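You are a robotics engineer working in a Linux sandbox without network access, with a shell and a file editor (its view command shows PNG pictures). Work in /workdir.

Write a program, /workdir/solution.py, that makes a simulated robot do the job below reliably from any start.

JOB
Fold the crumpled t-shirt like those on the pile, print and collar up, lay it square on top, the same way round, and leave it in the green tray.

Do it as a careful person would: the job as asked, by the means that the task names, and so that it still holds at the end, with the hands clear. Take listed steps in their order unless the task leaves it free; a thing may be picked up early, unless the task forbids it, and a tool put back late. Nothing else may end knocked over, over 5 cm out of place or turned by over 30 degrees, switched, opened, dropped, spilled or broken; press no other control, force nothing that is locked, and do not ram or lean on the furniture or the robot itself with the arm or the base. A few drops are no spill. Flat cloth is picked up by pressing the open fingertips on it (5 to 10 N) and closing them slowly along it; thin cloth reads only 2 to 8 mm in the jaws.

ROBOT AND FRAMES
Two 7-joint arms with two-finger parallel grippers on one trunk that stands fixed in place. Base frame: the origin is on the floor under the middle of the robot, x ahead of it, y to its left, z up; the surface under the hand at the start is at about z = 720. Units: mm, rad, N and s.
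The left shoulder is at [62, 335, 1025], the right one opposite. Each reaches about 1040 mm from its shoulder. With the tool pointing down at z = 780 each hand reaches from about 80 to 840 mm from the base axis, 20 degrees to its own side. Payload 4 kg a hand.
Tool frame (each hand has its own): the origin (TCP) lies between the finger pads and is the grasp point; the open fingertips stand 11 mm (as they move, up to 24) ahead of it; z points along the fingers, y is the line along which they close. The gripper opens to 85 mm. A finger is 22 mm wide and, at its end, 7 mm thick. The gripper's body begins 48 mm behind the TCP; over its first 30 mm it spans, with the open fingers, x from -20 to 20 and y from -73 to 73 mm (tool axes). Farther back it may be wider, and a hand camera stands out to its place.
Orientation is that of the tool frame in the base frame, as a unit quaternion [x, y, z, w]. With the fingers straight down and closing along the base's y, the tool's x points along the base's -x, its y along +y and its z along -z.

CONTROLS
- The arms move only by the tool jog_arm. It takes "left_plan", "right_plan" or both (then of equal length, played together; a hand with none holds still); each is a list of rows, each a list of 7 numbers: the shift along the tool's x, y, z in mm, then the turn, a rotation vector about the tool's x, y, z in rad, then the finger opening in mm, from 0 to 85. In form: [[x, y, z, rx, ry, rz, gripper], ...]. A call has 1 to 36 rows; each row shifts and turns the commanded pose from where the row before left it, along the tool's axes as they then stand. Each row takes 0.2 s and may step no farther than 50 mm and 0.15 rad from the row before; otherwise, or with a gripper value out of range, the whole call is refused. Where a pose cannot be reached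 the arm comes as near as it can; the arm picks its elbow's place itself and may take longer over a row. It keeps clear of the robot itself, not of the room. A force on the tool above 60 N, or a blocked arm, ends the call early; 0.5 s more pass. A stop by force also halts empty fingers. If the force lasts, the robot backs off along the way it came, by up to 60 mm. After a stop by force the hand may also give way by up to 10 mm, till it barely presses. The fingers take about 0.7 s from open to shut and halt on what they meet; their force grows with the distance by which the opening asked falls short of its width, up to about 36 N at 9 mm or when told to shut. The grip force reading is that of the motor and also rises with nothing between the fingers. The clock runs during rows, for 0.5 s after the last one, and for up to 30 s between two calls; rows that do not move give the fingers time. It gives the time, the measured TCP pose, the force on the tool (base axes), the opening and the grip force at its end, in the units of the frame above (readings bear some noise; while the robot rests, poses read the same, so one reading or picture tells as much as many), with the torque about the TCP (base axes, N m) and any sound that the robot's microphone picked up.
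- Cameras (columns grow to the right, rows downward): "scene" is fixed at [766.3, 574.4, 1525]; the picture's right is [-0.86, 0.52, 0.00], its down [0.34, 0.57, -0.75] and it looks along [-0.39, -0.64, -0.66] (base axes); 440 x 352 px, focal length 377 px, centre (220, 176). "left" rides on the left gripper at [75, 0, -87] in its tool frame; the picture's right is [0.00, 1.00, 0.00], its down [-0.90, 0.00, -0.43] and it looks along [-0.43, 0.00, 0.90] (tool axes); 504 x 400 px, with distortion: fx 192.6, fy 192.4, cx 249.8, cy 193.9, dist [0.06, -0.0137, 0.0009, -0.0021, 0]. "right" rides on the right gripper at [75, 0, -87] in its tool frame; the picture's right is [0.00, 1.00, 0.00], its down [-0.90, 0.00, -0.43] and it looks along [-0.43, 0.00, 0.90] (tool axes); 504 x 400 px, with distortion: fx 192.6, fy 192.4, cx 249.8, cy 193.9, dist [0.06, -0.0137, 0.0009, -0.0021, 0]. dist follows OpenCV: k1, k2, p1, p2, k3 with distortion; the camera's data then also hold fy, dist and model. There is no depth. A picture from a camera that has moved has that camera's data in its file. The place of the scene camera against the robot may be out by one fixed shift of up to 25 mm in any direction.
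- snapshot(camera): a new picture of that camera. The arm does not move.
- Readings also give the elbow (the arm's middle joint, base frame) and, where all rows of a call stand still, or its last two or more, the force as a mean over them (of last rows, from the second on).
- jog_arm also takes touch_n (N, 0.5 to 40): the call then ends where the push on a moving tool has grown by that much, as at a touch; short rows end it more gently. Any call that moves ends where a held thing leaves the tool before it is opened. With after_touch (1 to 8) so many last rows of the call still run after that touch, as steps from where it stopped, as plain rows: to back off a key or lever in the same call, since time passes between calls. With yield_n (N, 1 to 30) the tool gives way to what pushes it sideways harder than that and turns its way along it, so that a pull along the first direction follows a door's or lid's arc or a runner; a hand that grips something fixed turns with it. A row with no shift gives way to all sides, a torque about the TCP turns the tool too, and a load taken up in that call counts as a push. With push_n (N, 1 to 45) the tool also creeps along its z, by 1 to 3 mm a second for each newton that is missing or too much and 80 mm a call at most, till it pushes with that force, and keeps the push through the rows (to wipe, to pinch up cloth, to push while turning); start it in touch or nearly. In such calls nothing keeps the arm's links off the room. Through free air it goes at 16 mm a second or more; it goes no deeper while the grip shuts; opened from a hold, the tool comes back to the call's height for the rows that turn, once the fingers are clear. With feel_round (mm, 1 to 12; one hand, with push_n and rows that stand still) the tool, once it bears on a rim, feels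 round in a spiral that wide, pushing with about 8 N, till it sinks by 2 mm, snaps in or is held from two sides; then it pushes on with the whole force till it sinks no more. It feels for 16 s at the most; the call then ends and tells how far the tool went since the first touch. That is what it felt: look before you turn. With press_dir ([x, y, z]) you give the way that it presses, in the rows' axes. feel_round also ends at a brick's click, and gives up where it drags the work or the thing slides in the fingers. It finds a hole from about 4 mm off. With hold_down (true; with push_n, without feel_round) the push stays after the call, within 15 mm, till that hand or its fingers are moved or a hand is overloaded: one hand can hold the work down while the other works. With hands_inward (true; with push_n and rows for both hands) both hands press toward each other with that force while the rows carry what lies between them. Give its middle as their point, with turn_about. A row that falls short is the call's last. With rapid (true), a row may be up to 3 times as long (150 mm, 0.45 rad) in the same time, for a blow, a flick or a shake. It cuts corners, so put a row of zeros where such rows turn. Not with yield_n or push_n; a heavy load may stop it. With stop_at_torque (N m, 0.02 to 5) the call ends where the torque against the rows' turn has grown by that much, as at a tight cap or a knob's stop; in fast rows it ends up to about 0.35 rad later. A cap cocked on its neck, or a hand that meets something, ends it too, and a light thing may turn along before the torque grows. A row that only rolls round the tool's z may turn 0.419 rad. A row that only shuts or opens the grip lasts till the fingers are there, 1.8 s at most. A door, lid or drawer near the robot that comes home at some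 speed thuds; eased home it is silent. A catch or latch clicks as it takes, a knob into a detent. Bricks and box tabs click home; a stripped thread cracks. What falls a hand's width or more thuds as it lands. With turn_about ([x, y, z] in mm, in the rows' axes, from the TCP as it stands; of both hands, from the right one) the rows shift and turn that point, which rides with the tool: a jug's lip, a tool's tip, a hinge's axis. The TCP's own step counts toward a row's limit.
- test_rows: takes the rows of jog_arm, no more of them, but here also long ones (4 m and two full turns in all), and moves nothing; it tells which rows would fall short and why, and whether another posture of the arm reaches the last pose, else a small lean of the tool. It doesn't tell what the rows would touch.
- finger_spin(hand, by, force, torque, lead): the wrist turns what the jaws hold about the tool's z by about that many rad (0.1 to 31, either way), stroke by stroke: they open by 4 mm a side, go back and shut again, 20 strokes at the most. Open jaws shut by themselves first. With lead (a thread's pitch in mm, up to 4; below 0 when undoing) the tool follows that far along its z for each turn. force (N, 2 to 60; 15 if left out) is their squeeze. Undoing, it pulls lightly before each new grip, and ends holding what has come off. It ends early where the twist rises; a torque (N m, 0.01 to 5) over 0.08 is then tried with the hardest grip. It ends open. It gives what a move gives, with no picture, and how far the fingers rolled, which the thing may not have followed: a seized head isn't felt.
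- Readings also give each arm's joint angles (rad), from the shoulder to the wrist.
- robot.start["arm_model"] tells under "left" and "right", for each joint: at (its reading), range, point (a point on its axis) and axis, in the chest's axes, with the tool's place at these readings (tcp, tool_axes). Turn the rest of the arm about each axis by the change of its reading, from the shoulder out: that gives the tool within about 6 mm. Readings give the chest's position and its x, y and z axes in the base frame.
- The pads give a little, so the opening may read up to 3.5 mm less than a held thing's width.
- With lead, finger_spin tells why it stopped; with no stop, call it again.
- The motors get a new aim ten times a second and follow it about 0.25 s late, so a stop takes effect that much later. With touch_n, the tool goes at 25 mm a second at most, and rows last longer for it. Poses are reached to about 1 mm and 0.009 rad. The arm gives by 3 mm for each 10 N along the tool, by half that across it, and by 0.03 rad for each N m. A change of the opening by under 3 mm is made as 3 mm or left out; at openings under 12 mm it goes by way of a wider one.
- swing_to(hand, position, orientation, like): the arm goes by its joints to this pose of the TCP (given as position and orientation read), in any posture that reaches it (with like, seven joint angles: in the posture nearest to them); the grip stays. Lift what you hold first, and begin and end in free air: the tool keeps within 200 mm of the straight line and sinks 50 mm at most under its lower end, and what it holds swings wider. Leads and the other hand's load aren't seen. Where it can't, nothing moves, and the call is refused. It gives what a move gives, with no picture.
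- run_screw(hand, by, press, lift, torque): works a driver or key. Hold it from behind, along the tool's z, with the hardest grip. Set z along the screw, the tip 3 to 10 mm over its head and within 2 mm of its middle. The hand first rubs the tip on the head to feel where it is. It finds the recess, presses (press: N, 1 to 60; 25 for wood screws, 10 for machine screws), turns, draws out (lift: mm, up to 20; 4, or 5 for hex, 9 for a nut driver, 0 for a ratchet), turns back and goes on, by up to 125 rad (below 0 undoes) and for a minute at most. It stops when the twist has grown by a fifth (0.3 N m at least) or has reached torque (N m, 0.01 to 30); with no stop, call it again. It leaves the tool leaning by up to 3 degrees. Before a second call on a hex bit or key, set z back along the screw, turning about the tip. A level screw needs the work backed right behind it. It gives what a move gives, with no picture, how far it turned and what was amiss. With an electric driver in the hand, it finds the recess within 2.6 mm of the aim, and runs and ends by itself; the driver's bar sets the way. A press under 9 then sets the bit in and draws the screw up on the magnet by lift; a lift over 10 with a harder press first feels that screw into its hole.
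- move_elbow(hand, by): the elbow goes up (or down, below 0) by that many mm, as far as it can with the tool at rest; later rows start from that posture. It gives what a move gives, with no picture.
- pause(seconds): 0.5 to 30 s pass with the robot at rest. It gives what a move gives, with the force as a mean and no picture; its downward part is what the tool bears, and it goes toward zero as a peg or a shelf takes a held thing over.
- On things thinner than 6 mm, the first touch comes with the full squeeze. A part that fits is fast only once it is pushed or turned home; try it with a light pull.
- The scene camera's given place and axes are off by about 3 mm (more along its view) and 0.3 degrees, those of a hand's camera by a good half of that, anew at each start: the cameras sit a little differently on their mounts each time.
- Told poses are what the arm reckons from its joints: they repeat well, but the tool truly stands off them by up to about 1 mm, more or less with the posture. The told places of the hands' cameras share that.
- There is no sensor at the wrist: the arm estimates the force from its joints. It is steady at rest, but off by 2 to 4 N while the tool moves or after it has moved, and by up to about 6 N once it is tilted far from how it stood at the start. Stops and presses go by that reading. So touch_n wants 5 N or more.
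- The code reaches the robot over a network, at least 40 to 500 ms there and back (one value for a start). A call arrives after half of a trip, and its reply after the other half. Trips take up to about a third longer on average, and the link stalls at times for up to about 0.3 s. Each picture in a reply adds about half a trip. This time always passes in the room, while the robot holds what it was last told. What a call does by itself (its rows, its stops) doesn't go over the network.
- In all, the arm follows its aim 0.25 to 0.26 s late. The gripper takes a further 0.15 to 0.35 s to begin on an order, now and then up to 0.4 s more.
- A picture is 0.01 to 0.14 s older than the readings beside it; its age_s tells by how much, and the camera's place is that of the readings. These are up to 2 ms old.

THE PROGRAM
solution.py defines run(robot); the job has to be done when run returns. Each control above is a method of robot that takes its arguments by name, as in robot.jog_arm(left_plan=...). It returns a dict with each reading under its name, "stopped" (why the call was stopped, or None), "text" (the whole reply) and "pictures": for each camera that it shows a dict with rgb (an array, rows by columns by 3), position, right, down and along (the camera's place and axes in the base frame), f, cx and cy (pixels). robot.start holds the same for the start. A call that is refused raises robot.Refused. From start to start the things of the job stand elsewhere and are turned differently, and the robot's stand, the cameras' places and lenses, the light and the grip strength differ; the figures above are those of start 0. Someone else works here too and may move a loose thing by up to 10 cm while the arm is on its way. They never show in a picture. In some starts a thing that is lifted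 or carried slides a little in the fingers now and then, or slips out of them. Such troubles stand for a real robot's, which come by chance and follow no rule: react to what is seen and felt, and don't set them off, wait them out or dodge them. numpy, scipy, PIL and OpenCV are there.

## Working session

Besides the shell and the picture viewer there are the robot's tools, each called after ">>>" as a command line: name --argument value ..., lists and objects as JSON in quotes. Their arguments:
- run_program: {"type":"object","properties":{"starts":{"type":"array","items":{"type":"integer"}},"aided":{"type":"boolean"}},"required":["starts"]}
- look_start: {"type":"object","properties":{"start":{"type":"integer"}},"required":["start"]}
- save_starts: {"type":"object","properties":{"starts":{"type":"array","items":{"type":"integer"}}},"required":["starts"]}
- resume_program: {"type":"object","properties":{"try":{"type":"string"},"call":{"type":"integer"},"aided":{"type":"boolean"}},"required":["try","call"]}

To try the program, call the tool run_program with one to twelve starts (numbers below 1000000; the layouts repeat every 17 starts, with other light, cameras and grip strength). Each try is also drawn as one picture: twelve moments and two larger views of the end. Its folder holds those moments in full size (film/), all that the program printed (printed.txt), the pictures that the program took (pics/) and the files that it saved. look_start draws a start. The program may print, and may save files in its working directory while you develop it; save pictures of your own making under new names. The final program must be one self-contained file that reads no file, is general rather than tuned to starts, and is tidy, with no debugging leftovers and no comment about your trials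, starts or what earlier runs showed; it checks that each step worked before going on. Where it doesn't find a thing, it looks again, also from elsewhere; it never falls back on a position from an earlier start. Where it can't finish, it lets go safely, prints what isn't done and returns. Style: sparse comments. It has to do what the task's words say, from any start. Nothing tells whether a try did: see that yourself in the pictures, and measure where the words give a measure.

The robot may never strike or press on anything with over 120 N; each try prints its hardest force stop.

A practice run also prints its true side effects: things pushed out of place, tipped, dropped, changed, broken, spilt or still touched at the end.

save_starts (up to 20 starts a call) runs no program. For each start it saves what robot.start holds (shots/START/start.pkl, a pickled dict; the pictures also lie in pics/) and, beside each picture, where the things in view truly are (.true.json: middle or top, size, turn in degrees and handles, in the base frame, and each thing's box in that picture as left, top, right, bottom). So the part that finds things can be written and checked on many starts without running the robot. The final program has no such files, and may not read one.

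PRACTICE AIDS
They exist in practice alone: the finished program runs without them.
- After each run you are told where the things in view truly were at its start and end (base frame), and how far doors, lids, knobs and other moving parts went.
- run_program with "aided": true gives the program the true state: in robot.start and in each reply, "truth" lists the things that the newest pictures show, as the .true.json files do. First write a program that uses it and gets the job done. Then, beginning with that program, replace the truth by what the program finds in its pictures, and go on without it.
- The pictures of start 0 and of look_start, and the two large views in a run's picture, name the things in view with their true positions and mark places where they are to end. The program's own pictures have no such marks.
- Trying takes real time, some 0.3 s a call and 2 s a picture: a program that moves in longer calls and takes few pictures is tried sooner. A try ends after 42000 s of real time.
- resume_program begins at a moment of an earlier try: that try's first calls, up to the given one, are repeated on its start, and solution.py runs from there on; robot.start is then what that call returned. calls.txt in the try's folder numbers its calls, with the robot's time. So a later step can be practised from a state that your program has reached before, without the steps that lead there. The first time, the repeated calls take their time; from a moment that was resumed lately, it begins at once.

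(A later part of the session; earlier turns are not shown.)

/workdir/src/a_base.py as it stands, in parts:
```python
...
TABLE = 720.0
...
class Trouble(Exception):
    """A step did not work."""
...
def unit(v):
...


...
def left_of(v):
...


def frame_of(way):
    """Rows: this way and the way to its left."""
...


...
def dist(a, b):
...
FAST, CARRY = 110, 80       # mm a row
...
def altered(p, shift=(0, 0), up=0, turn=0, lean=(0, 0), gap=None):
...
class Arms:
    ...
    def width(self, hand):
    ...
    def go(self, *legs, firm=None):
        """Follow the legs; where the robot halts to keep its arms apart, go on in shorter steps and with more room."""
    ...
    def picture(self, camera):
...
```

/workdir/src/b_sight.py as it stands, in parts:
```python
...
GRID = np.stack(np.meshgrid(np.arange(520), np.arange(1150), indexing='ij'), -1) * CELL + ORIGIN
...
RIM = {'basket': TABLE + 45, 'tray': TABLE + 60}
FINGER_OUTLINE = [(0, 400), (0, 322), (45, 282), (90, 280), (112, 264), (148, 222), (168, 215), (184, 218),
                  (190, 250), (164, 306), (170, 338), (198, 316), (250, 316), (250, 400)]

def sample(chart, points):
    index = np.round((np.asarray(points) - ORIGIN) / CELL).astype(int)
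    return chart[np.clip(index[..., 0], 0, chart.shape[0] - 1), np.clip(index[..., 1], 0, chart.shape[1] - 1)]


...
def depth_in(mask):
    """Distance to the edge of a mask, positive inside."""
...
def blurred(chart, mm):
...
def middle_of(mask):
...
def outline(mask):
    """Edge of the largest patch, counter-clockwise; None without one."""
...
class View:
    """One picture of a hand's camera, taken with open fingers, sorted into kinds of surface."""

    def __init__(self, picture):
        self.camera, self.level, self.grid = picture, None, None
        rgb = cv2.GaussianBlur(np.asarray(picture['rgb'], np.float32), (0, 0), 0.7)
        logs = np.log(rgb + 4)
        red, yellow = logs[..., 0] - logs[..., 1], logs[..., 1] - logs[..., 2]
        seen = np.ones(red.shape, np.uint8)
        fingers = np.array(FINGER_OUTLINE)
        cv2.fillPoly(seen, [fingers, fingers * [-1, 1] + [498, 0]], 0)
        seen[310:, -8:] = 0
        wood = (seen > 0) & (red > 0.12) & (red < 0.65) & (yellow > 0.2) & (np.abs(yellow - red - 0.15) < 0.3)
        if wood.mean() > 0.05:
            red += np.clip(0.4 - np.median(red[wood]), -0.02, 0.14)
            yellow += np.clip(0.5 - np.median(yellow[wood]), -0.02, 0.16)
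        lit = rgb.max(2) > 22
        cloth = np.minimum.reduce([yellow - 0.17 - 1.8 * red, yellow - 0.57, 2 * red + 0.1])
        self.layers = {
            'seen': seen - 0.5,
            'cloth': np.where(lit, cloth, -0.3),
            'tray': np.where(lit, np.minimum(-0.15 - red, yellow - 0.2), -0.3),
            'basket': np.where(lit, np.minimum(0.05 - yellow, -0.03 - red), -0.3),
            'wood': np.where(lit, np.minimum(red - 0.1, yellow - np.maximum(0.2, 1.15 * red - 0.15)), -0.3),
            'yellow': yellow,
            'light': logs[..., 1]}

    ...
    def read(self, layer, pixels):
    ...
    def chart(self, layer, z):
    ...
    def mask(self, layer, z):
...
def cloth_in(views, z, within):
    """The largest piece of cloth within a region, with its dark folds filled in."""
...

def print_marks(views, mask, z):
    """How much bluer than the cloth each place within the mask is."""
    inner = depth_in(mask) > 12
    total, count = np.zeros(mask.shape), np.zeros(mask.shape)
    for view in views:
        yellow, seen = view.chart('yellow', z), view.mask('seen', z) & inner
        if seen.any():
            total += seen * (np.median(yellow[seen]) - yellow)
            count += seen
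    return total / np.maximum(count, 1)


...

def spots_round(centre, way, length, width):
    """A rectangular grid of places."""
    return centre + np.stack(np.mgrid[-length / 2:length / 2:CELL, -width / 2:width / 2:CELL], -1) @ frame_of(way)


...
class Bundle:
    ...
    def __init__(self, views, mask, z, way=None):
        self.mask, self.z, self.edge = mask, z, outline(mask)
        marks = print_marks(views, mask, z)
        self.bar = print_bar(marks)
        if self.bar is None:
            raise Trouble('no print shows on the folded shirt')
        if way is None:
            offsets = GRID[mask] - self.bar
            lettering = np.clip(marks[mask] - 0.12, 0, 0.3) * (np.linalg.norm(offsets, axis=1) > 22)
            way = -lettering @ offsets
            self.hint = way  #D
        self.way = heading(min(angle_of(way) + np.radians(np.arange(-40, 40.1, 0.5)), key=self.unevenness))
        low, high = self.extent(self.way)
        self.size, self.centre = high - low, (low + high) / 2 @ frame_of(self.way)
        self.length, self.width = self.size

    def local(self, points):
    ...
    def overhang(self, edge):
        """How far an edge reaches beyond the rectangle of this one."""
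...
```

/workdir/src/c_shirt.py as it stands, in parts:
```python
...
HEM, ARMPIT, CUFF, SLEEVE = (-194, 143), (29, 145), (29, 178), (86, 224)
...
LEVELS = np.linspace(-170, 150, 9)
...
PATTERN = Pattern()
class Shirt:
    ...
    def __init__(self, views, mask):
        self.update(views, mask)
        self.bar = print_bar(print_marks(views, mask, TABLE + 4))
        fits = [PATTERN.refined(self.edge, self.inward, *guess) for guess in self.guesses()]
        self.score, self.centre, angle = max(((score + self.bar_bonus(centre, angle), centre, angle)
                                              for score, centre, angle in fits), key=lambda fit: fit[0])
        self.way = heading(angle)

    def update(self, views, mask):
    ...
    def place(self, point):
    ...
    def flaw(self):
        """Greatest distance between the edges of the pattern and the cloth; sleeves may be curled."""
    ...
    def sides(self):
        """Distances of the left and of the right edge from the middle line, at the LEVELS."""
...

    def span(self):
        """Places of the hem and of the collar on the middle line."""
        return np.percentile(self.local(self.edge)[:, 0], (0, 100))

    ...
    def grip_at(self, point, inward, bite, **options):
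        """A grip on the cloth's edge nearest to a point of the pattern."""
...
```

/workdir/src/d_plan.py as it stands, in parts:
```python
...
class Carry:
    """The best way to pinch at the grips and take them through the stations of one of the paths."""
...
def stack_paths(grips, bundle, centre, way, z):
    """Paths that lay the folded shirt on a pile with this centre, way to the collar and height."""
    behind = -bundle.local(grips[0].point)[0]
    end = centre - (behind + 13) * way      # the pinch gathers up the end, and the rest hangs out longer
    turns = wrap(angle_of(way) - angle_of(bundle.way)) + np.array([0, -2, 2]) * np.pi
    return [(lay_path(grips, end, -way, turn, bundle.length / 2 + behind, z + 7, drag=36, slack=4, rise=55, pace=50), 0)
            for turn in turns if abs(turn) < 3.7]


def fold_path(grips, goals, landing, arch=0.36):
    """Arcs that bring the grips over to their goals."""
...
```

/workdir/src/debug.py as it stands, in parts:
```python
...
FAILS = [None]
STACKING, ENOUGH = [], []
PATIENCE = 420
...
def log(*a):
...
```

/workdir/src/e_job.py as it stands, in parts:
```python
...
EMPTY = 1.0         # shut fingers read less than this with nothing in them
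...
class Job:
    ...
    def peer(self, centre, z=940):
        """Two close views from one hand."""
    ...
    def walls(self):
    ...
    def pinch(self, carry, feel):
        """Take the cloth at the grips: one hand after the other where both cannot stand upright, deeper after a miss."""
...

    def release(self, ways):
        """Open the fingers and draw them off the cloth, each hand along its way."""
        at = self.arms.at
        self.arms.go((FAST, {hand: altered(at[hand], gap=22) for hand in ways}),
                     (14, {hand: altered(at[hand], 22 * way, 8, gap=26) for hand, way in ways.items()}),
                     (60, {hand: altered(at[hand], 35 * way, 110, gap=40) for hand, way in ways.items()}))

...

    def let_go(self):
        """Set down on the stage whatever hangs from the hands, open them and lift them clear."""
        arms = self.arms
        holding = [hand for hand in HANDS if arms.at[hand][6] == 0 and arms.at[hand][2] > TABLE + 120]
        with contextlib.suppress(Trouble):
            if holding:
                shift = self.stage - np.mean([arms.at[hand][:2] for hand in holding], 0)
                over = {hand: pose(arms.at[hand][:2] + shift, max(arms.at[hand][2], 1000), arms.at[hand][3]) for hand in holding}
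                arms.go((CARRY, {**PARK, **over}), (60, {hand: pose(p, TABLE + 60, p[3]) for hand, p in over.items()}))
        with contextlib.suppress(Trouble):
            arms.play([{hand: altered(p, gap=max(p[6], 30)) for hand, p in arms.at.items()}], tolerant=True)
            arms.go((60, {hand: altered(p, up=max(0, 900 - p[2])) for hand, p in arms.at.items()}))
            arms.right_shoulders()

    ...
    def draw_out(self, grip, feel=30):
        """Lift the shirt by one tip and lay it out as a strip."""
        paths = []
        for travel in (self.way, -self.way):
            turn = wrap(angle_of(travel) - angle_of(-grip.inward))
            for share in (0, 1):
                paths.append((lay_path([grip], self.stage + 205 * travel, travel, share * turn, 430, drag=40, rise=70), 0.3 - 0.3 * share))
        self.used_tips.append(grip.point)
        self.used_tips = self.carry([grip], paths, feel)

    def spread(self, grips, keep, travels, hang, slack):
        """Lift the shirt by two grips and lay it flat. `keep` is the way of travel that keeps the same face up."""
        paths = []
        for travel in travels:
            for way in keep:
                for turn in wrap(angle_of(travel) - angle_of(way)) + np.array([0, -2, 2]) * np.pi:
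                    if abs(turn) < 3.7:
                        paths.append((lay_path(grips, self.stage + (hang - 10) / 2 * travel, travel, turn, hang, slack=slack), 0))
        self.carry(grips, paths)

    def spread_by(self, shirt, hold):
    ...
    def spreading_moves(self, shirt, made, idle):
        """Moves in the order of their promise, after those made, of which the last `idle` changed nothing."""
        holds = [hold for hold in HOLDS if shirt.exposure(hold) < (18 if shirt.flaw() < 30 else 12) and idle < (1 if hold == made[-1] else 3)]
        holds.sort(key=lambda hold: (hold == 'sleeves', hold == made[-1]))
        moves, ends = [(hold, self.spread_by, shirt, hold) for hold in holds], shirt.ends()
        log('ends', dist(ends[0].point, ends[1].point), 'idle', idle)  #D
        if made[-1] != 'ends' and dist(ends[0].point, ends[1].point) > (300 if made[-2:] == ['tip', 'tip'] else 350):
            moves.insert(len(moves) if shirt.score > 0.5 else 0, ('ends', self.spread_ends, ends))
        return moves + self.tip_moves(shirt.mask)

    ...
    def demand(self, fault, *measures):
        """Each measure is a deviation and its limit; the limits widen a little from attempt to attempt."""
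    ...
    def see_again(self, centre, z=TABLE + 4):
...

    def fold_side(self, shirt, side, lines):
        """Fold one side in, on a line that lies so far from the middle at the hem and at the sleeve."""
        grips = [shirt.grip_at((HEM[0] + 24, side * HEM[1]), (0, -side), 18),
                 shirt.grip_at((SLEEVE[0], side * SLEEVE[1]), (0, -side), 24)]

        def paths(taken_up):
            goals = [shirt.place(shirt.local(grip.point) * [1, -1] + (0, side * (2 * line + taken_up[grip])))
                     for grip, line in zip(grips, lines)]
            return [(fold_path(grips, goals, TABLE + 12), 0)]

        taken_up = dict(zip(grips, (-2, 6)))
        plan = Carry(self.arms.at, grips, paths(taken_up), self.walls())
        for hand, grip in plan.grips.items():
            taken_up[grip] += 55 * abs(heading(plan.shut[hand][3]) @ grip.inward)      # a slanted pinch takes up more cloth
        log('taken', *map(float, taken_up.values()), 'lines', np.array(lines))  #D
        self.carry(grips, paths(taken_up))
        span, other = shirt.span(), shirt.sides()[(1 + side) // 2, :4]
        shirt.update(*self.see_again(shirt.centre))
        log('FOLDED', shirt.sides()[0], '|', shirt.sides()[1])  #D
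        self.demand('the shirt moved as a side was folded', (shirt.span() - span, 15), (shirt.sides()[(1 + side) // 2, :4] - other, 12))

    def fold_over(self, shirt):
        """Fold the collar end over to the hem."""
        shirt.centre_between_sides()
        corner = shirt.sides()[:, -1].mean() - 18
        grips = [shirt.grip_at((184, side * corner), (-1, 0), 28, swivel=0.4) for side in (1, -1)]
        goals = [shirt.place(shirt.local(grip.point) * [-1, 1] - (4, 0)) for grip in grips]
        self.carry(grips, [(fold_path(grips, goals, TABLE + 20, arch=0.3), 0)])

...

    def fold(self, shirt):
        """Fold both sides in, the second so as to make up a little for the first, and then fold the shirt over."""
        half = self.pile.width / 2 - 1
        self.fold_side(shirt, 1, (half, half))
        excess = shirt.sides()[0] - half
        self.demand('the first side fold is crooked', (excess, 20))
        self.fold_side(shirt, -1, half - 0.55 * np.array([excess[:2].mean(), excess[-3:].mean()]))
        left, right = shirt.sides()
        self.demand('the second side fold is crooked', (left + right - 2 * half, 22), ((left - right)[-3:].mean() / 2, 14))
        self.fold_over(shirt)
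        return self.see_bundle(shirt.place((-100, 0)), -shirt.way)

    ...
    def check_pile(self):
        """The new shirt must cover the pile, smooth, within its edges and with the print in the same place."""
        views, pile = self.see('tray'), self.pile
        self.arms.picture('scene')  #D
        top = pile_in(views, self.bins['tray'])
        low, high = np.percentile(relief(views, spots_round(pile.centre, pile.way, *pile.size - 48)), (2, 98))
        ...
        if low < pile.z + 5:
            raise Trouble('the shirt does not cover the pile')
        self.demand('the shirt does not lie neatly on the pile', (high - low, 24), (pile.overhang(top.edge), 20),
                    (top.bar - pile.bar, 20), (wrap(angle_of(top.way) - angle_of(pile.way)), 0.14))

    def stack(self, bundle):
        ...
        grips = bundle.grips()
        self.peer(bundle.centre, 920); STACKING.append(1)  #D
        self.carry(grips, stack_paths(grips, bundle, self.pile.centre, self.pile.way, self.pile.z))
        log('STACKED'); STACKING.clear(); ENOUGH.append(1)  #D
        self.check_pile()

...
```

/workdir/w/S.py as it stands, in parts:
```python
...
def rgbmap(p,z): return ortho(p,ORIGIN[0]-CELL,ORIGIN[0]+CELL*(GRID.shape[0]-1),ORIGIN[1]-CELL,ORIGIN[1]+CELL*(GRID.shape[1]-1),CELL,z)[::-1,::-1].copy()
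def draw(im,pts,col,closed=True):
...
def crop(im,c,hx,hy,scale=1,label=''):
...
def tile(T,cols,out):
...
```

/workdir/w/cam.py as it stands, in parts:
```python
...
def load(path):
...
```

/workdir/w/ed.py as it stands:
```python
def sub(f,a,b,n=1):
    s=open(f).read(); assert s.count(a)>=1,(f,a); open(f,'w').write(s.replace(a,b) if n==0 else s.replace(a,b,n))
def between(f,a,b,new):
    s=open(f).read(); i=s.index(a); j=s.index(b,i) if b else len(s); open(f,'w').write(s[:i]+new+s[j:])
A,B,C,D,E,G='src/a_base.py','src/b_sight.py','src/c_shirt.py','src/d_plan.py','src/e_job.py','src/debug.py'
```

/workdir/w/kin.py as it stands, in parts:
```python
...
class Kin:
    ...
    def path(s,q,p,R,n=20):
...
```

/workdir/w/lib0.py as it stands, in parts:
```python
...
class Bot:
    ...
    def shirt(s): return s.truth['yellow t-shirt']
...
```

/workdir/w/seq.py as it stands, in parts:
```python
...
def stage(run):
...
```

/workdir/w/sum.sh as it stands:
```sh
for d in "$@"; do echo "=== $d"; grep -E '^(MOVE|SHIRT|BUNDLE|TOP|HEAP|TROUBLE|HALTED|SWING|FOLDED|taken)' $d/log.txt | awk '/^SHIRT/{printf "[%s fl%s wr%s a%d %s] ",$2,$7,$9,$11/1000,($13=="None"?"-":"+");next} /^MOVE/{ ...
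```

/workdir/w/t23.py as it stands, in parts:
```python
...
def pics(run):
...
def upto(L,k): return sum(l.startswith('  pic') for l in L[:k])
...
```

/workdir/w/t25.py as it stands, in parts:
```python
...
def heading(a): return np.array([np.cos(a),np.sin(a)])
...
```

View /workdir/w/a.png

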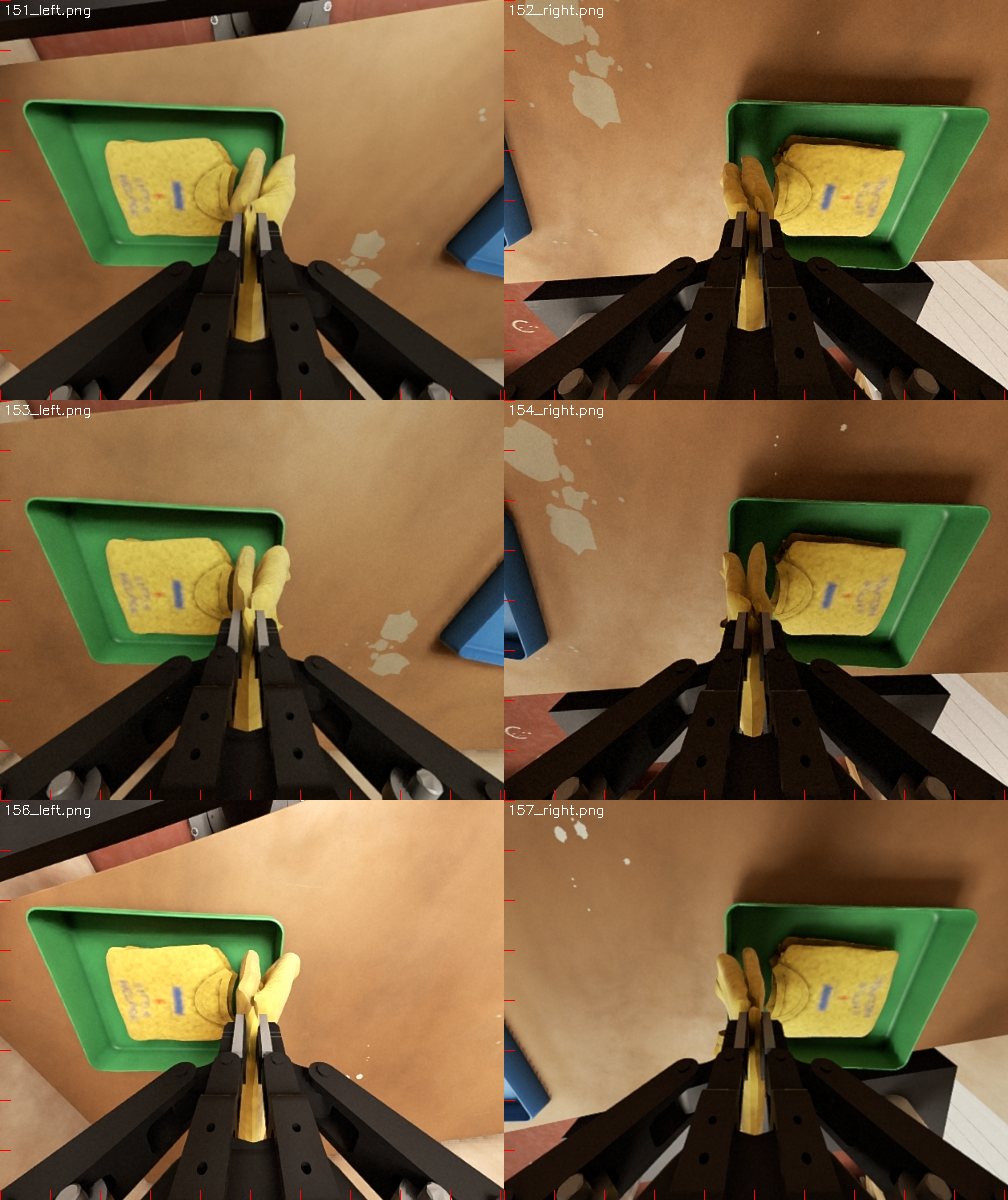

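```bash
cd /workdir; bash w/sum.sh runs/012_start111 runs/012_start117 runs/012_start110; python3 w/seq.py w/a.png 6 1.0 012_start111
```

```text
=== runs/012_start111
tip [0.35 fl173 wr33 a51 -] ends [0.79 fl173 wr106 a88 +] shoulders [0.74 fl15 wr10 a107 -] hem [0.85 fl15 wr10 a112 -] shoulders HALTED HALTED [0.87 fl10 wr3.98 a113 -] 
 t -2.00 6.00 L 82 82  86 95 98 99 100 100 100 99 97 | 142 143 142 141 140 186 212 214 151
 t -2.00 6.00 L 78 73  87 95 98 99 100 100 101 101 97 | 76 75 74 72 70 70 70 71 70
TROUBLE the second side fold is crooked [0.48 fl123 wr23 a64 -] ends [0.52 fl197 wr144 a53 -] tip [0.45 fl243 wr180 a47 -] ends [0.48 fl165 wr25 a70 -] tip [0.38 fl207 wr19 a43 -] ends [0.39 fl172 wr131 a44 -] tip [0.37 fl199 wr20 a45 -] ends [0.40 fl275 wr148 a44 -] tip [0.34 fl247 wr63 a46 -] ends [0.49 fl244 wr151 a57 -] tip [0.39 fl245 wr66 a43 -] ends [0.54 fl237 wr157 a61 -] tip 
TROUBLE the shirt does not come to lie flat 
=== runs/012_start117
tip [0.38 fl282 wr163 a48 -] ends [0.58 fl207 wr133 a73 -] shoulders [0.85 fl9 wr4.23 a112 -] 
 t 17 6.00 L 83 83  83 90 94 94 93 92 100 101 101 | 141 143 143 143 144 170 179 168 150
 t -2.00 6.00 L 81 73  83 89 94 94 92 94 101 102 101 | 82 81 79 77 75 74 73 73 72
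TROUBLE the second side fold is crooked [0.47 fl124 wr31 a64 -] ends 
TROUBLE the shirt slipped from the fingers [0.42 fl133 wr45 a68 -] ends [0.55 fl223 wr144 a67 +] shoulders [0.65 fl34 wr20 a105 -] hem [0.85 fl8.99 wr3.91 a113 -] 
 t 17 6.00 L 83 83  75 91 100 101 99 103 104 103 98 | 142 141 141 139 139 160 192 181 149
 t -2.00 6.00 L 83 73  73 92 100 103 103 105 104 104 100 | 77 77 78 77 73 73 71 72 68
TROUBLE the second side fold is crooked [0.49 fl119 wr35 a65 -] ends [0.42 fl147 wr167 a68 -] tip [0.35 fl193 wr21 a53 -] ends [0.43 fl252 wr143 a49 -] hem [0.88 fl16 wr22 a107 +] shoulders [0.47 fl84 wr23 a90 -] ends 
TROUBLE the shirt does not come to lie flat 
=== runs/012_start110
tip [0.30 fl130 wr33 a48 -] ends [0.26 fl193 wr36 a44 -] sleeves [0.27 fl233 wr24 a44 -] ends [0.77 fl183 wr85 a84 +] shoulders [0.78 fl14 wr12 a112 -] hem [0.84 fl12 wr2.56 a113 -] 
 t -2.00 6.00 L 84 84  90 91 92 93 93 92 93 94 93 | 142 139 138 139 142 164 173 177 158
 t -2.00 6.00 L 80 78  90 91 93 94 93 93 93 94 93 | 64 67 68 69 68 67 67 67 67
TROUBLE no print shows on the folded shirt [0.51 fl236 wr138 a30 -] tip 
TROUBLE a move was stopped in row 11 (left hand): the held thing left the tool; the commanded pose is now the measured one [0.33 fl292 wr45 a17 -] tip [0.42 fl279 wr57 a38 -] ends [0.55 fl151 wr38 a71 -] tip [0.34 fl201 wr39 a40 +] ends [0.57 fl231 wr142 a66 -] shoulders [0.55 fl67 wr14 a100 -] shoulders 
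TROUBLE the shirt does not come to lie flat 
```

View /workdir/w/a.png

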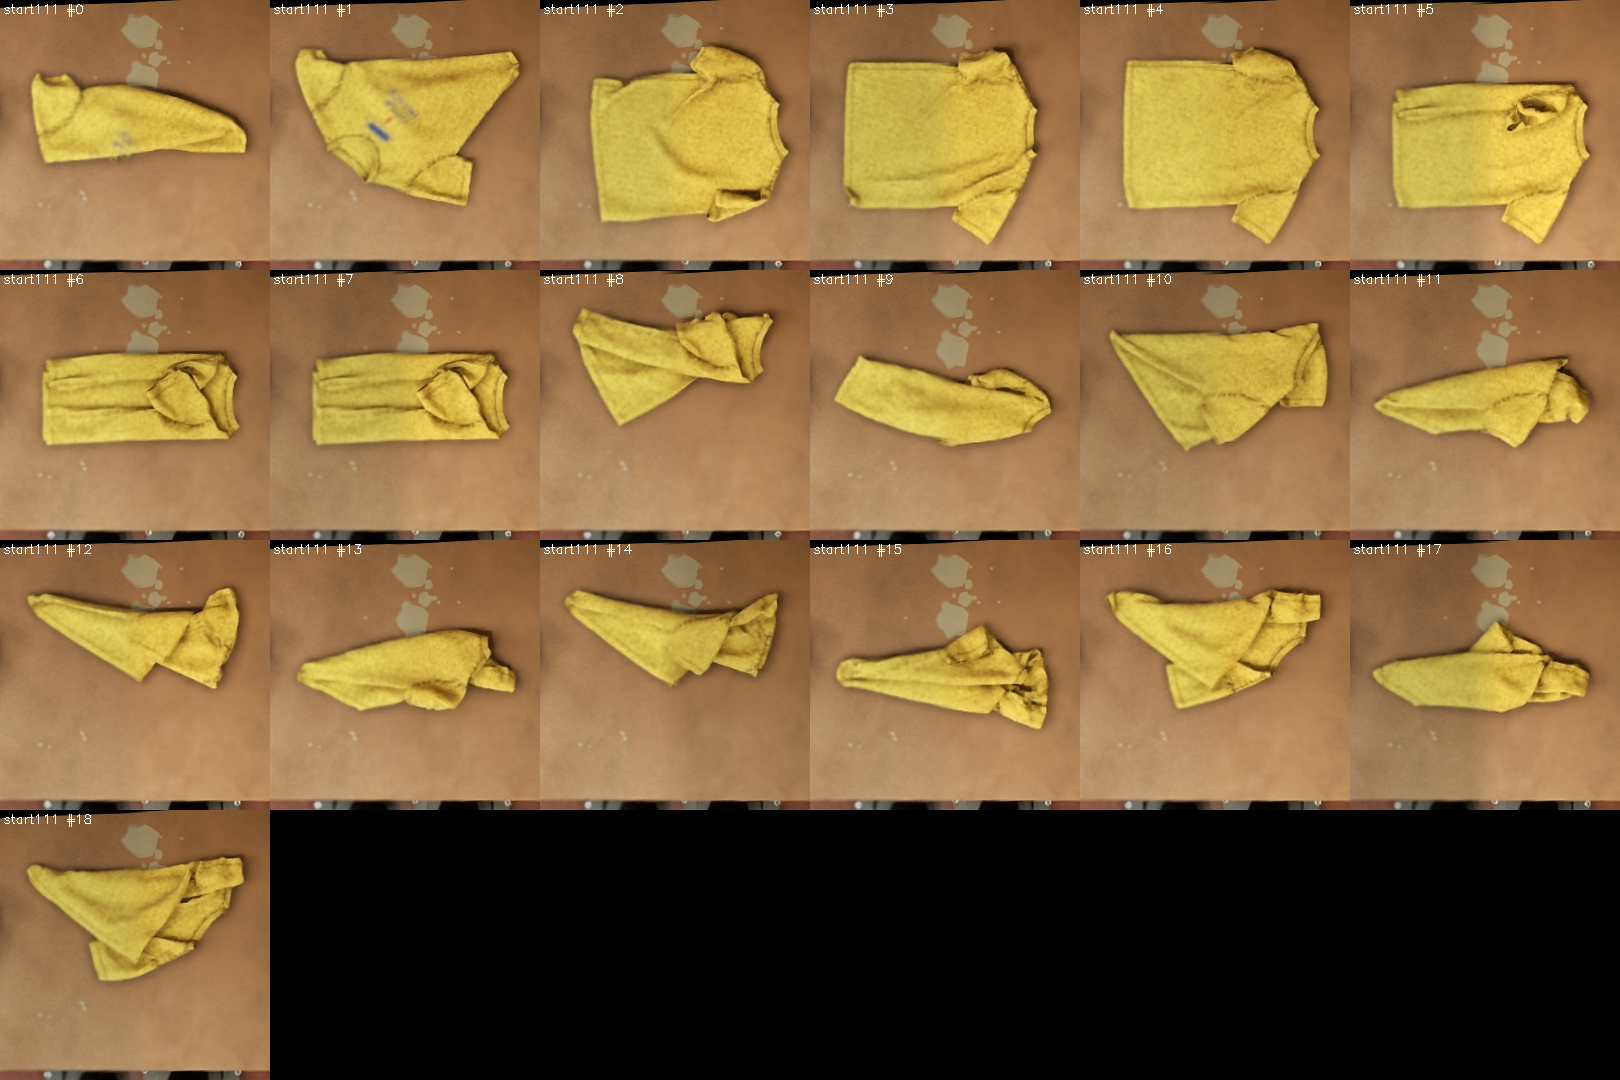

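```bash
cd /workdir; cat > w/t26.py <<'EOF'
# states after an 'ends' move with the fit, the next move and exposures
import sys; sys.path.insert(0,'/workdir/w')
from t23 import *
T=[]
for run in sys.argv[2:]:
    L,fs=pics(run); last=None
    for k,l in enumerate(L):
        if l.startswith('MOVE'): last=l.split()[1]
        if l.startswith('SHIRT') and last=='ends':
            S_=l.split(); c=np.array(S_[2:4],float); a=float(S_[4]); n=upto(L,k)
            nxt=[x.split()[1] for x in L[k:k+12] if x.startswith('MOVE')][:1]
            im=((rgbmap(load(fs[n-2][:-4]),724).astype(float)+rgbmap(load(fs[n-1][:-4]),724))/2).astype('u1')
            draw(im,c+PATTERN.rim@frame_of(heading(a)),(0,0,255))
            T.append(crop(im,stage(run),270,270,1.0,'%s sc%s %s\nh%s s%s sl%s'%(run[9:],S_[1],nxt,S_[-5],S_[-3],S_[-1])))
tile(T,6,sys.argv[1])
EOF
python3 w/t26.py w/a.png $(cd runs; ls -d 012_*)
```

```text
(no output)
```

View /workdir/w/a.png

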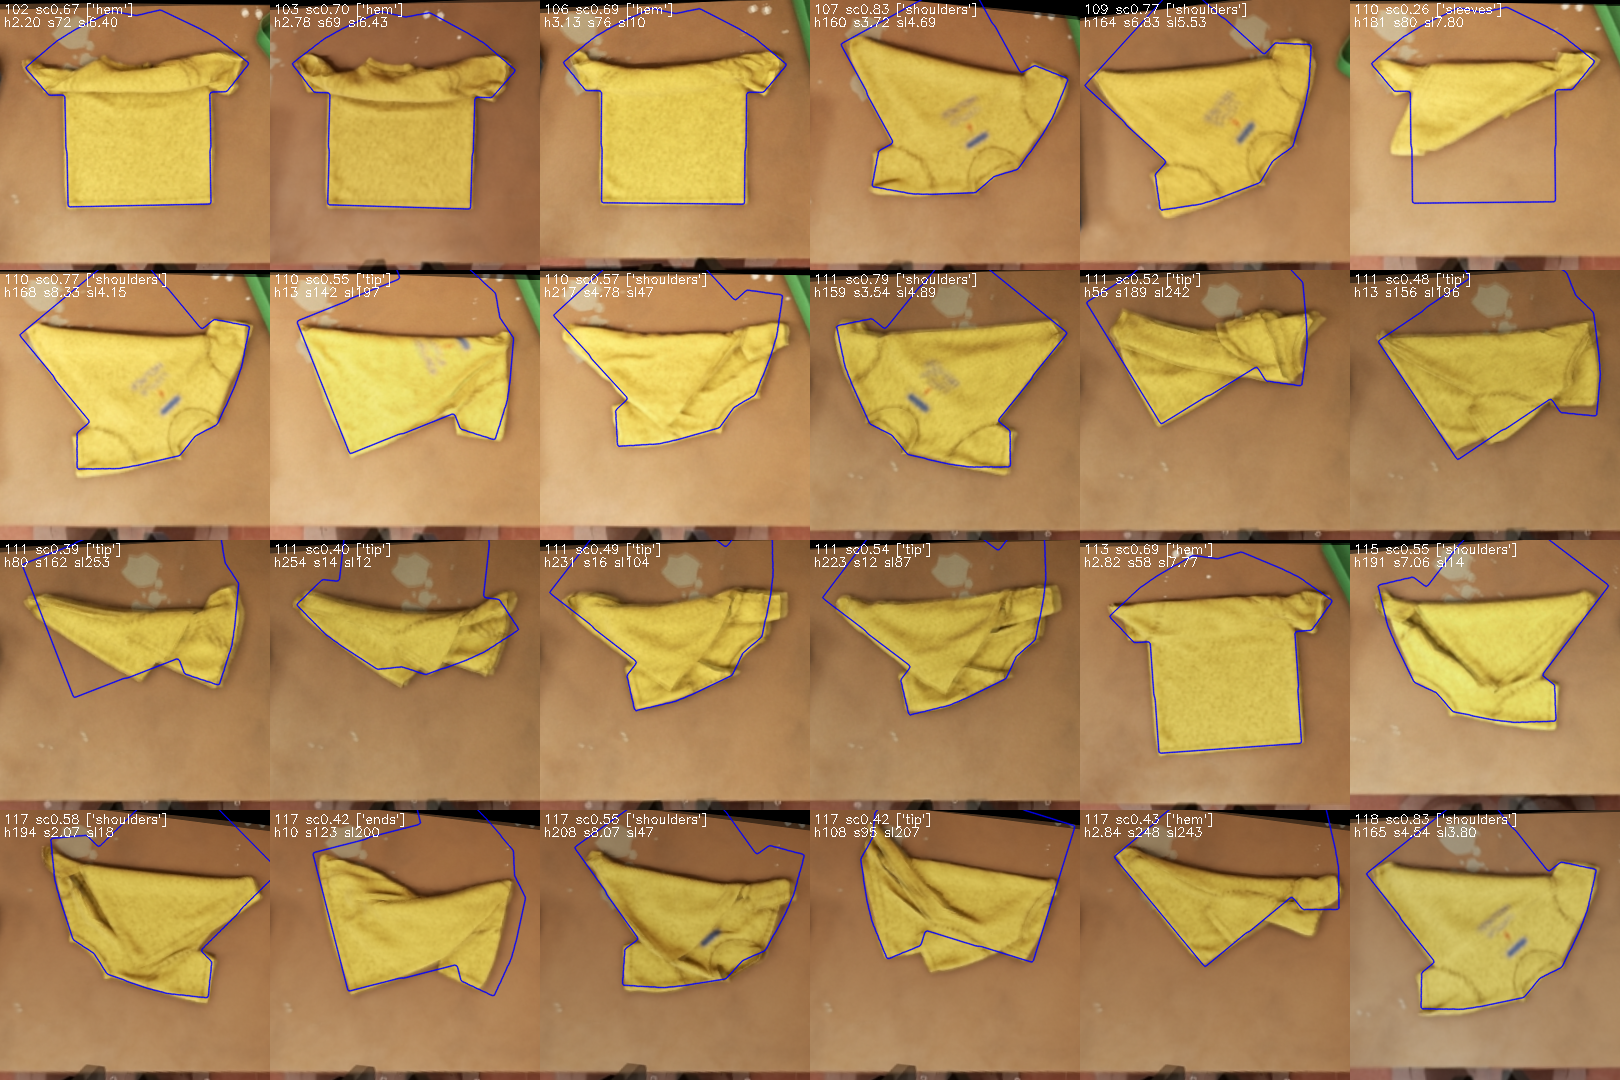

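```bash
cd /workdir; cat > w/t27.py <<'EOF'
import sys; sys.path.insert(0,'/workdir/w')
from t23 import *
for run in sys.argv[1:]:
    L,fs=pics(run); out=[]
    for k,l in enumerate(L):
        if l.startswith(('SHIRT','BUNDLE','TROUBLE no print','pile ')):
            n=upto(L,k); 
            if l.startswith('pile'): z=760; c=np.array(l.split()[1:3],float); within=np.linalg.norm(GRID-c,axis=2)<150
            else: z=724 if l[0]=='S' else 740; within=np.linalg.norm(GRID-stage(run),axis=2)<300
            vs=[View(load(f[:-4])) for f in fs[n-2:n]]
            m=cloth_in(vs,z if z!=740 else 732,within)
            pk=[blurred(print_marks([v],m,z),4) for v in vs]; both=blurred(print_marks(vs,m,z),4).max()
            d=dist(*[GRID.reshape(-1,2)[p.argmax()] for p in pk])
            out.append('%s%s %.2f/%.2f|%.2f d%.0f'%(l[0],'-' if 'bar None' in l else '+',pk[0].max(),pk[1].max(),both,d))
    print(run[4:],'  '.join(out))
EOF
python3 w/t27.py $(cd runs; ls -d 012_*)
```

```text
start102 p+ 0.94/0.94|0.94 d0  S- 0.40/0.39|0.39 d8  S- 0.08/0.10|0.08 d187  S- 0.09/0.14|0.10 d233  B+ 0.80/0.73|0.75 d10  p+ 0.95/0.95|0.95 d0  p+ 0.87/0.87|0.87 d0  B+ 0.80/0.73|0.75 d10
start103 p+ 0.98/0.99|0.98 d18  S- 0.39/0.38|0.37 d8  S- 0.11/0.16|0.09 d20  S- 0.10/0.14|0.12 d3  B+ 0.85/0.76|0.59 d13  p+ 1.01/1.03|1.02 d0  p+ 0.95/0.95|0.95 d22  B+ 0.85/0.75|0.58 d13
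start105 p+ 0.87/0.85|0.85 d2  S+ 0.77/0.81|0.74 d11  S- 0.16/0.21|0.18 d272  S- 0.11/0.13|0.11 d275  B+ 0.76/0.90|0.82 d6  p+ 0.79/0.79|0.78 d2  p+ 0.83/0.84|0.83 d2  B+ 0.73/0.88|0.79 d7
start106 p+ 0.99/0.99|0.99 d2  S- 0.15/0.17|0.15 d68  S- 0.08/0.18|0.12 d236  S- 0.07/0.08|0.07 d100  B+ 0.79/0.84|0.72 d8  p+ 1.00/1.02|1.01 d3  p+ 0.92/0.92|0.92 d14  B+ 0.79/0.83|0.73 d10
start107 p+ 0.97/0.96|0.96 d0  S- 0.32/0.36|0.30 d18  S+ 0.79/0.81|0.80 d0  S- 0.14/0.20|0.17 d8  S- 0.12/0.10|0.09 d242  B+ 0.84/0.80|0.80 d7  p+ 0.96/0.96|0.96 d0  p+ 0.87/0.87|0.87 d20  B+ 0.82/0.79|0.79 d7
start109 p+ 0.98/0.99|0.98 d0  S- 0.09/0.15|0.09 d308  S+ 0.80/0.82|0.76 d6  S- 0.06/0.10|0.07 d148  S- 0.09/0.08|0.08 d257  B+ 0.76/0.80|0.74 d14  p+ 1.02/1.04|1.03 d3  p+ 0.89/0.90|0.90 d21  B+ 0.76/0.80|0.73 d11
start110 p+ 0.84/0.85|0.84 d0  S- 0.22/0.23|0.19 d33  S- 0.14/0.22|0.17 d18  S- 0.16/0.19|0.15 d42  S+ 0.71/0.73|0.72 d3  S- 0.14/0.19|0.16 d6  S- 0.08/0.10|0.08 d8  T+ 0.73/0.73|0.50 d14  S- 0.76/0.72|0.38 d26  S- 0.09/0.37|0.18 d83  S- 0.16/0.27|0.20 d136  S- 0.33/0.32|0.32 d4  S+ 0.72/0.74|0.61 d15  S- 0.14/0.22|0.16 d190  S- 0.09/0.11|0.09 d136
start111 p+ 0.99/1.00|1.00 d2  S- 0.38/0.40|0.36 d19  S+ 0.89/0.90|0.87 d4  S- 0.10/0.14|0.11 d12  S- 0.10/0.12|0.10 d147  S- 0.08/0.08|0.07 d347  S- 0.09/0.13|0.09 d311  S- 0.10/0.13|0.10 d184  S- 0.10/0.13|0.09 d220  S- 0.08/0.09|0.08 d89  S- 0.10/0.13|0.09 d238  S- 0.09/0.16|0.11 d74  S- 0.10/0.14|0.09 d266  S- 0.07/0.12|0.09 d225  S- 0.13/0.25|0.16 d371  S- 0.10/0.24|0.16 d14  S- 0.08/0.19|0.13 d24  S- 0.11/0.20|0.13 d137
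start113 p+ 0.88/0.88|0.88 d0  S- 0.42/0.44|0.43 d2  S- 0.08/0.11|0.09 d312  S- 0.15/0.14|0.14 d6  B+ 0.80/0.74|0.77 d6  p+ 0.97/0.97|0.97 d2  p+ 0.89/0.88|0.88 d3  B+ 0.79/0.74|0.76 d10
start115 p+ 0.94/0.94|0.94 d3  S- 0.09/0.23|0.16 d6  S- 0.12/0.18|0.14 d91  S- 0.17/0.13|0.15 d2  B+ 0.80/0.72|0.72 d10  p+ 0.93/0.93|0.93 d0  p+ 0.86/0.86|0.86 d0  B+ 0.76/0.70|0.70 d4
start117 p+ 1.01/1.03|1.02 d2  S- 0.09/0.13|0.09 d343  S- 0.09/0.17|0.11 d40  S- 0.08/0.07|0.07 d203  S- 0.12/0.14|0.09 d87  S- 0.09/0.20|0.10 d252  S+ 0.79/0.86|0.82 d2  S- 0.12/0.10|0.11 d8  S- 0.13/0.10|0.11 d6  S- 0.15/0.12|0.11 d48  S- 0.11/0.13|0.10 d186  S- 0.13/0.11|0.11 d108  S- 0.09/0.10|0.09 d290  S+ 0.84/0.86|0.84 d2  S- 0.16/0.13|0.14 d13
start118 p+ 0.91/0.89|0.90 d0  S- 0.08/0.10|0.08 d38  S+ 0.74/0.77|0.74 d7  S- 0.07/0.10|0.08 d26  S- 0.11/0.14|0.11 d15  B+ 0.73/0.76|0.73 d18  p+ 0.98/0.99|0.98 d0  p+ 0.80/0.82|0.81 d22  B+ 0.71/0.76|0.73 d18
```

```bash
cd /workdir; python3 - <<'EOF'
exec(open('w/ed.py').read())
between(B,'FINGER_OUTLINE = [','\n\ndef sample','''OPEN_FINGER = [(0, 400), (0, 322), (45, 282), (90, 280), (112, 264), (148, 222), (168, 215), (184, 218),
               (190, 250), (164, 306), (170, 338), (198, 316), (250, 316), (250, 400)]
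SHUT_FINGER = [(0, 400), (0, 368), (172, 254), (200, 256), (216, 218), (230, 206), (250, 206), (250, 400)]
''')
sub(B,'''    """One picture of a hand's camera, taken with open fingers, sorted into kinds of surface."""

    def __init__(self, picture):''','''    """One picture of a hand's camera, sorted into kinds of surface. `finger` outlines what the gripper's left half hides."""

    def __init__(self, picture, finger=OPEN_FINGER):''')
sub(B,'''        fingers = np.array(FINGER_OUTLINE)
        cv2.fillPoly(seen, [fingers, fingers * [-1, 1] + [498, 0]], 0)
''','''        cv2.fillPoly(seen, [np.array(finger), np.multiply(finger, [-1, 1]) + [498, 0]], 0)
''')
between(B,'def print_marks','def spots_round','''def print_marks(view, mask, z):
    """How much bluer than the cloth each place within the mask is."""
    yellow, seen = view.chart('yellow', z), view.mask('seen', z) & (depth_in(mask) > 12)
    return seen * (np.median(yellow[seen]) - yellow) if seen.any() else np.zeros(mask.shape)


def print_bar(views, mask, z):
    """Middle of the solid bar under the collar; None if it does not show."""
    middles = []
    for view in views:
        solid = blurred(print_marks(view, mask, z), 4)
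        if solid.max() > 0.54:
            labels, _ = ndimage.label(solid > 0.6 * solid.max())
            middles.append(middle_of(labels == labels.flat[solid.argmax()]))
    return np.mean(middles, 0) if middles else None


''')
sub(B,'''        self.mask, self.z, self.edge = mask, z, outline(mask)
        marks = print_marks(views, mask, z)
        self.bar = print_bar(marks)
''','''        self.mask, self.z, self.edge, self.bar = mask, z, outline(mask), print_bar(views, mask, z)
''')
sub(B,'''            offsets = GRID[mask] - self.bar
            lettering = np.clip(marks[mask] - 0.12''','''            offsets, marks = GRID[mask] - self.bar, np.mean([print_marks(view, mask, z)[mask] for view in views], 0)
            lettering = np.clip(marks - 0.12''')
sub(C,"print_bar(print_marks(views, mask, TABLE + 4))","print_bar(views, mask, TABLE + 4)")
sub(C,'''    def span(self):''','''    def crease(self, view, side, levels):
        """Distance of one folded edge from the middle line, in a close view; None if it does not show."""
        across = np.arange(40, 140)
        pixels = view.pixels(self.place(np.stack(np.meshgrid(levels, side * across, indexing='ij'), -1)), TABLE + 8)
        cloth, seen = ndimage.binary_opening(view.read('cloth', pixels) > 0, np.ones((1, 5))), view.read('seen', pixels) > 0.4
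        beyond = len(across) + 3 - cloth[:, ::-1].argmax(1)
        found = [across[i] - 4 for row, i in zip(seen, beyond) if i < len(across) and row[i]]
        log('crease', np.array(found[::max(1, len(found) // 8)], float), len(found), 'of', len(levels))  #D
        return np.median(found) if len(found) > len(levels) / 5 else None

    def span(self):''')
sub(D,"end = centre - (behind + 13) * way ","end = centre - (behind + 10) * way ")
between(E,'    def release(self, ways):','    def let_go','''    def take(self, grips, paths, feel=0):
        """Pinch and follow the best of the paths. The last `feel` mm down to the cloth go by touch."""
        carry = Carry(self.arms.at, grips, paths, self.walls())
        self.pinch(carry, feel)
        self.arms.go(*carry.legs)
        self.arms.picture('scene')  #D
        log('carried', *[self.arms.width(hand) for hand in carry.grips])  #D
        return carry

    def release(self, carry):
        """Open the fingers and draw them off the cloth, the way they were going."""
        at, earlier, end = self.arms.at, carry.legs[-3][1], carry.legs[-1][1]
        if min(self.arms.width(hand) for hand in end) < EMPTY:
            raise Trouble('the shirt slipped from the fingers')
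        self.used_tips = [at[hand][:2] for hand in end]
        ways = {hand: unit(end[hand][:2] - earlier[hand][:2]) for hand in end}
        self.arms.go((FAST, {hand: altered(at[hand], gap=22) for hand in ways}),
                     (14, {hand: altered(at[hand], 22 * way, 8, gap=26) for hand, way in ways.items()}),
                     (60, {hand: altered(at[hand], 35 * way, 110, gap=40) for hand, way in ways.items()}))

''')
sub(E,"self.used_tips = self.carry([grip], paths, feel)","self.release(self.take([grip], paths, feel))")
sub(E,"        self.carry(grips, paths)\n","        self.release(self.take(grips, paths))\n")
sub(E,"(18 if shirt.flaw() < 30 else 12)","(18 if shirt.score > 0.45 else 12)")
between(E,'    def fold_side','    def fold_over','''    def draw_in(self, shirt, side, aims):
        """Pull the held flap on until its crease lies on the lines. Each hand watches the levels of its aim."""
        arms, inward = self.arms, -side * left_of(shirt.way)
        for _ in range(3):
            creases = {hand: shirt.crease(View(arms.picture(hand), SHUT_FINGER), side, levels) for hand, (_, levels) in aims.items()}
            pulls = {hand: np.clip(1.8 * (crease - aims[hand][0]), -10, 35) for hand, crease in creases.items() if crease is not None}
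            log('DRAW', *[f'{hand} {aims[hand][0]:.0f} {creases[hand]} {pulls.get(hand, 0):.0f}' for hand in aims])  #D
            if max(pulls.values(), default=0) < 5:
                return
            arms.go((20, {hand: altered(arms.at[hand], pull / 2 * inward, abs(pull) / 4) for hand, pull in pulls.items()}),
                    (20, {hand: altered(arms.at[hand], pull * inward) for hand, pull in pulls.items()}))

    def fold_side(self, shirt, side, lines):
        """Fold one side in, on a line that lies so far from the middle at the hem and at the sleeve."""
        grips = [shirt.grip_at((HEM[0] + 24, side * HEM[1]), (0, -side), 18),
                 shirt.grip_at((SLEEVE[0], side * SLEEVE[1]), (0, -side), 24)]
        goals = [shirt.place(shirt.local(grip.point) * [1, -1] + (0, side * (2 * line + short)))
                 for grip, line, short in zip(grips, lines, (12, 22))]
        carry = self.take(grips, [(fold_path(grips, goals, TABLE + 14), 0)])
        self.draw_in(shirt, side, dict(zip(carry.grips, zip(lines, (np.arange(-184, -130, 2), np.arange(40, 150, 2))))))
        self.release(carry)
        span, other = shirt.span(), shirt.sides()[(1 + side) // 2, :4]
        shirt.update(*self.see_again(shirt.centre))
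        log('FOLDED', shirt.sides()[0], '|', shirt.sides()[1])  #D
        self.demand('the shirt moved as a side was folded', (shirt.span() - span, 15), (shirt.sides()[(1 + side) // 2, :4] - other, 12))
        self.demand('a side fold is crooked', (shirt.sides()[(1 - side) // 2] - np.linspace(*lines, len(LEVELS)), 18))

''')
sub(E,"self.carry(grips, [(fold_path(grips, goals, TABLE + 20, arch=0.3), 0)])","self.release(self.take(grips, [(fold_path(grips, goals, TABLE + 20, arch=0.3), 0)]))")
between(E,'    def fold(self, shirt):','        self.fold_over(shirt)','''    def fold(self, shirt):
        """Fold both sides in and the shirt over. The upper flap loosens at the shoulder when lifted, so it goes in farther."""
        half = self.pile.width / 2 - 1
        self.fold_side(shirt, 1, (half, half))
        self.fold_side(shirt, -1, (half, half - 7))
''')
sub(E,'''        self.demand('the shirt does not lie neatly on the pile', (high - low, 24), (pile.overhang(top.edge), 20),
                    (top.bar - pile.bar, 20), (wrap''','''        along, across = pile.local(top.bar) - pile.local(pile.bar)
        self.demand('the shirt does not lie neatly on the pile', (high - low, 28), (pile.overhang(top.edge), 22),
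                    (along, 26), (across, 16), (wrap''')
sub(E,'''        self.peer(bundle.centre, 920); STACKING.append(1)  #D
        self.carry(grips, stack_paths(grips, bundle, self.pile.centre, self.pile.way, self.pile.z))
        log('STACKED'); STACKING.clear(); ENOUGH.append(1)  #D''','''        self.peer(bundle.centre, 920)  #D
        self.release(self.take(grips, stack_paths(grips, bundle, self.pile.centre, self.pile.way, self.pile.z)))
        log('STACKED'); ENOUGH.append(1)  #D''')
sub(G,"STACKING, ENOUGH = [], []","ENOUGH = []")
EOF
grep -n "self.carry\|FINGER_OUTLINE\|STACKING" src/*.py w/mock*.py; grep -h "CHECK the shirt does not lie\|^TOP\|^pile\|^BUNDLE" runs/012_start1{02,05,15,18,03,06}/log.txt; cat w/mall.sh; ls w/mock*
```

```text
pile 650 -452 2.27 185 167 762 10 -0.34
BUNDLE 472 106 1.63 184 174 3.30 -1.91
pile 651 -452 2.26 185 167 762 10 -0.36
pile 396 -228 1.47 184 168 762 8.66 0.21
BUNDLE 473 106 1.63 186 175 3.54 -0.81
TOP 794 774 798 -6.07 3.96 182 173 -4.55 5.76 0.03
CHECK the shirt does not lie neatly on the pile 24 24 7.99 20 13 20 0.03 0.14
pile 622 208 -1.96 185 173 768 8.73 -0.80
BUNDLE 456 -159 -1.57 194 176 -8.97 6.96
pile 691 347 -1.96 185 172 768 8.96 -0.44
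pile 445 187 -1.54 185 172 768 9 0.66
BUNDLE 456 -159 -1.57 194 176 -9 6.95
TOP 798 776 802 -2.39 2.93 187 184 -12 10 -0.02
CHECK the shirt does not lie neatly on the pile 26 24 10 20 22 20 0.02 0.14
pile 653 -397 0.42 184 170 764 8.78 -0.10
BUNDLE 635 158 1.53 190 176 12 -11
pile 653 -397 0.44 187 171 760 8.58 0.27
pile 560 -189 1.23 184 166 762 8.94 1.96
BUNDLE 635 158 1.53 190 176 13 -11
TOP 794 774 796 -8.16 -16 182 184 3.43 -18 -0.01
CHECK the shirt does not lie neatly on the pile 22 24 26 20 17 20 0.01 0.14
pile 609 -460 1.24 184 173 760 9 0.41
BUNDLE 492 126 1.57 184 180 10 -5.89
pile 609 -460 1.24 185 173 760 9 -0.08
pile 397 -210 1.61 183 166 760 9 1.51
BUNDLE 493 126 1.57 184 179 10 -5.18
TOP 788 772 790 -1.94 7.26 181 189 3.22 -3.69 0.02
CHECK the shirt does not lie neatly on the pile 18 24 23 20 6.00 20 0.02 0.14
pile 736 -159 2.99 188 168 760 9 -0.07
BUNDLE 466 126 1.57 184 172 7.67 -1.96
pile 668 -416 3.00 187 169 760 10 -0.63
pile 405 -207 2.57 185 167 762 10 -0.39
BUNDLE 466 126 1.57 184 172 7.72 -2.10
TOP 794 784 798 1.21 -6.16 181 170 7.58 -4.51 0.08
CHECK the shirt does not lie neatly on the pile 14 24 8.76 20 4.67 20 0.08 0.14
pile 683 -385 1.89 184 170 764 10 0.85
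BUNDLE 451 145 1.57 186 170 11 1.26
pile 682 -385 1.86 184 170 764 10 -0.25
pile 436 -185 1.48 184 169 764 8.38 0.26
BUNDLE 451 145 1.57 186 170 11 1.80
TOP 794 780 796 -3.79 6.40 184 176 7.22 5.34 -0.02
CHECK the shirt does not lie neatly on the pile 16 24 11 20 5.16 20 0.02 0.14
cd /workdir; export OMP_NUM_THREADS=1 OPENBLAS_NUM_THREADS=1
echo ${@:-$(seq 0 16)} | tr ' ' '\n' | xargs -P2 -I{} sh -c 'python3 w/mock.py {} > /tmp/mock{}.txt 2>&1'
for n in ${@:-$(seq 0 16)}; do grep -v 'MOCK short' /tmp/mock$n.txt | tail -4; echo "   short: $(grep -c 'MOCK short' /tmp/mock$n.txt)" $(grep -E '^(VARIANT|arrange|DOCK|stage|MOVE|TROUBLE|SWING)' /tmp/mock/$n/log.txt | cut -c1-50 | sed 's/MOVE //' | tr '\n' ',') ; done
w/mock.py
w/mock0.py
```

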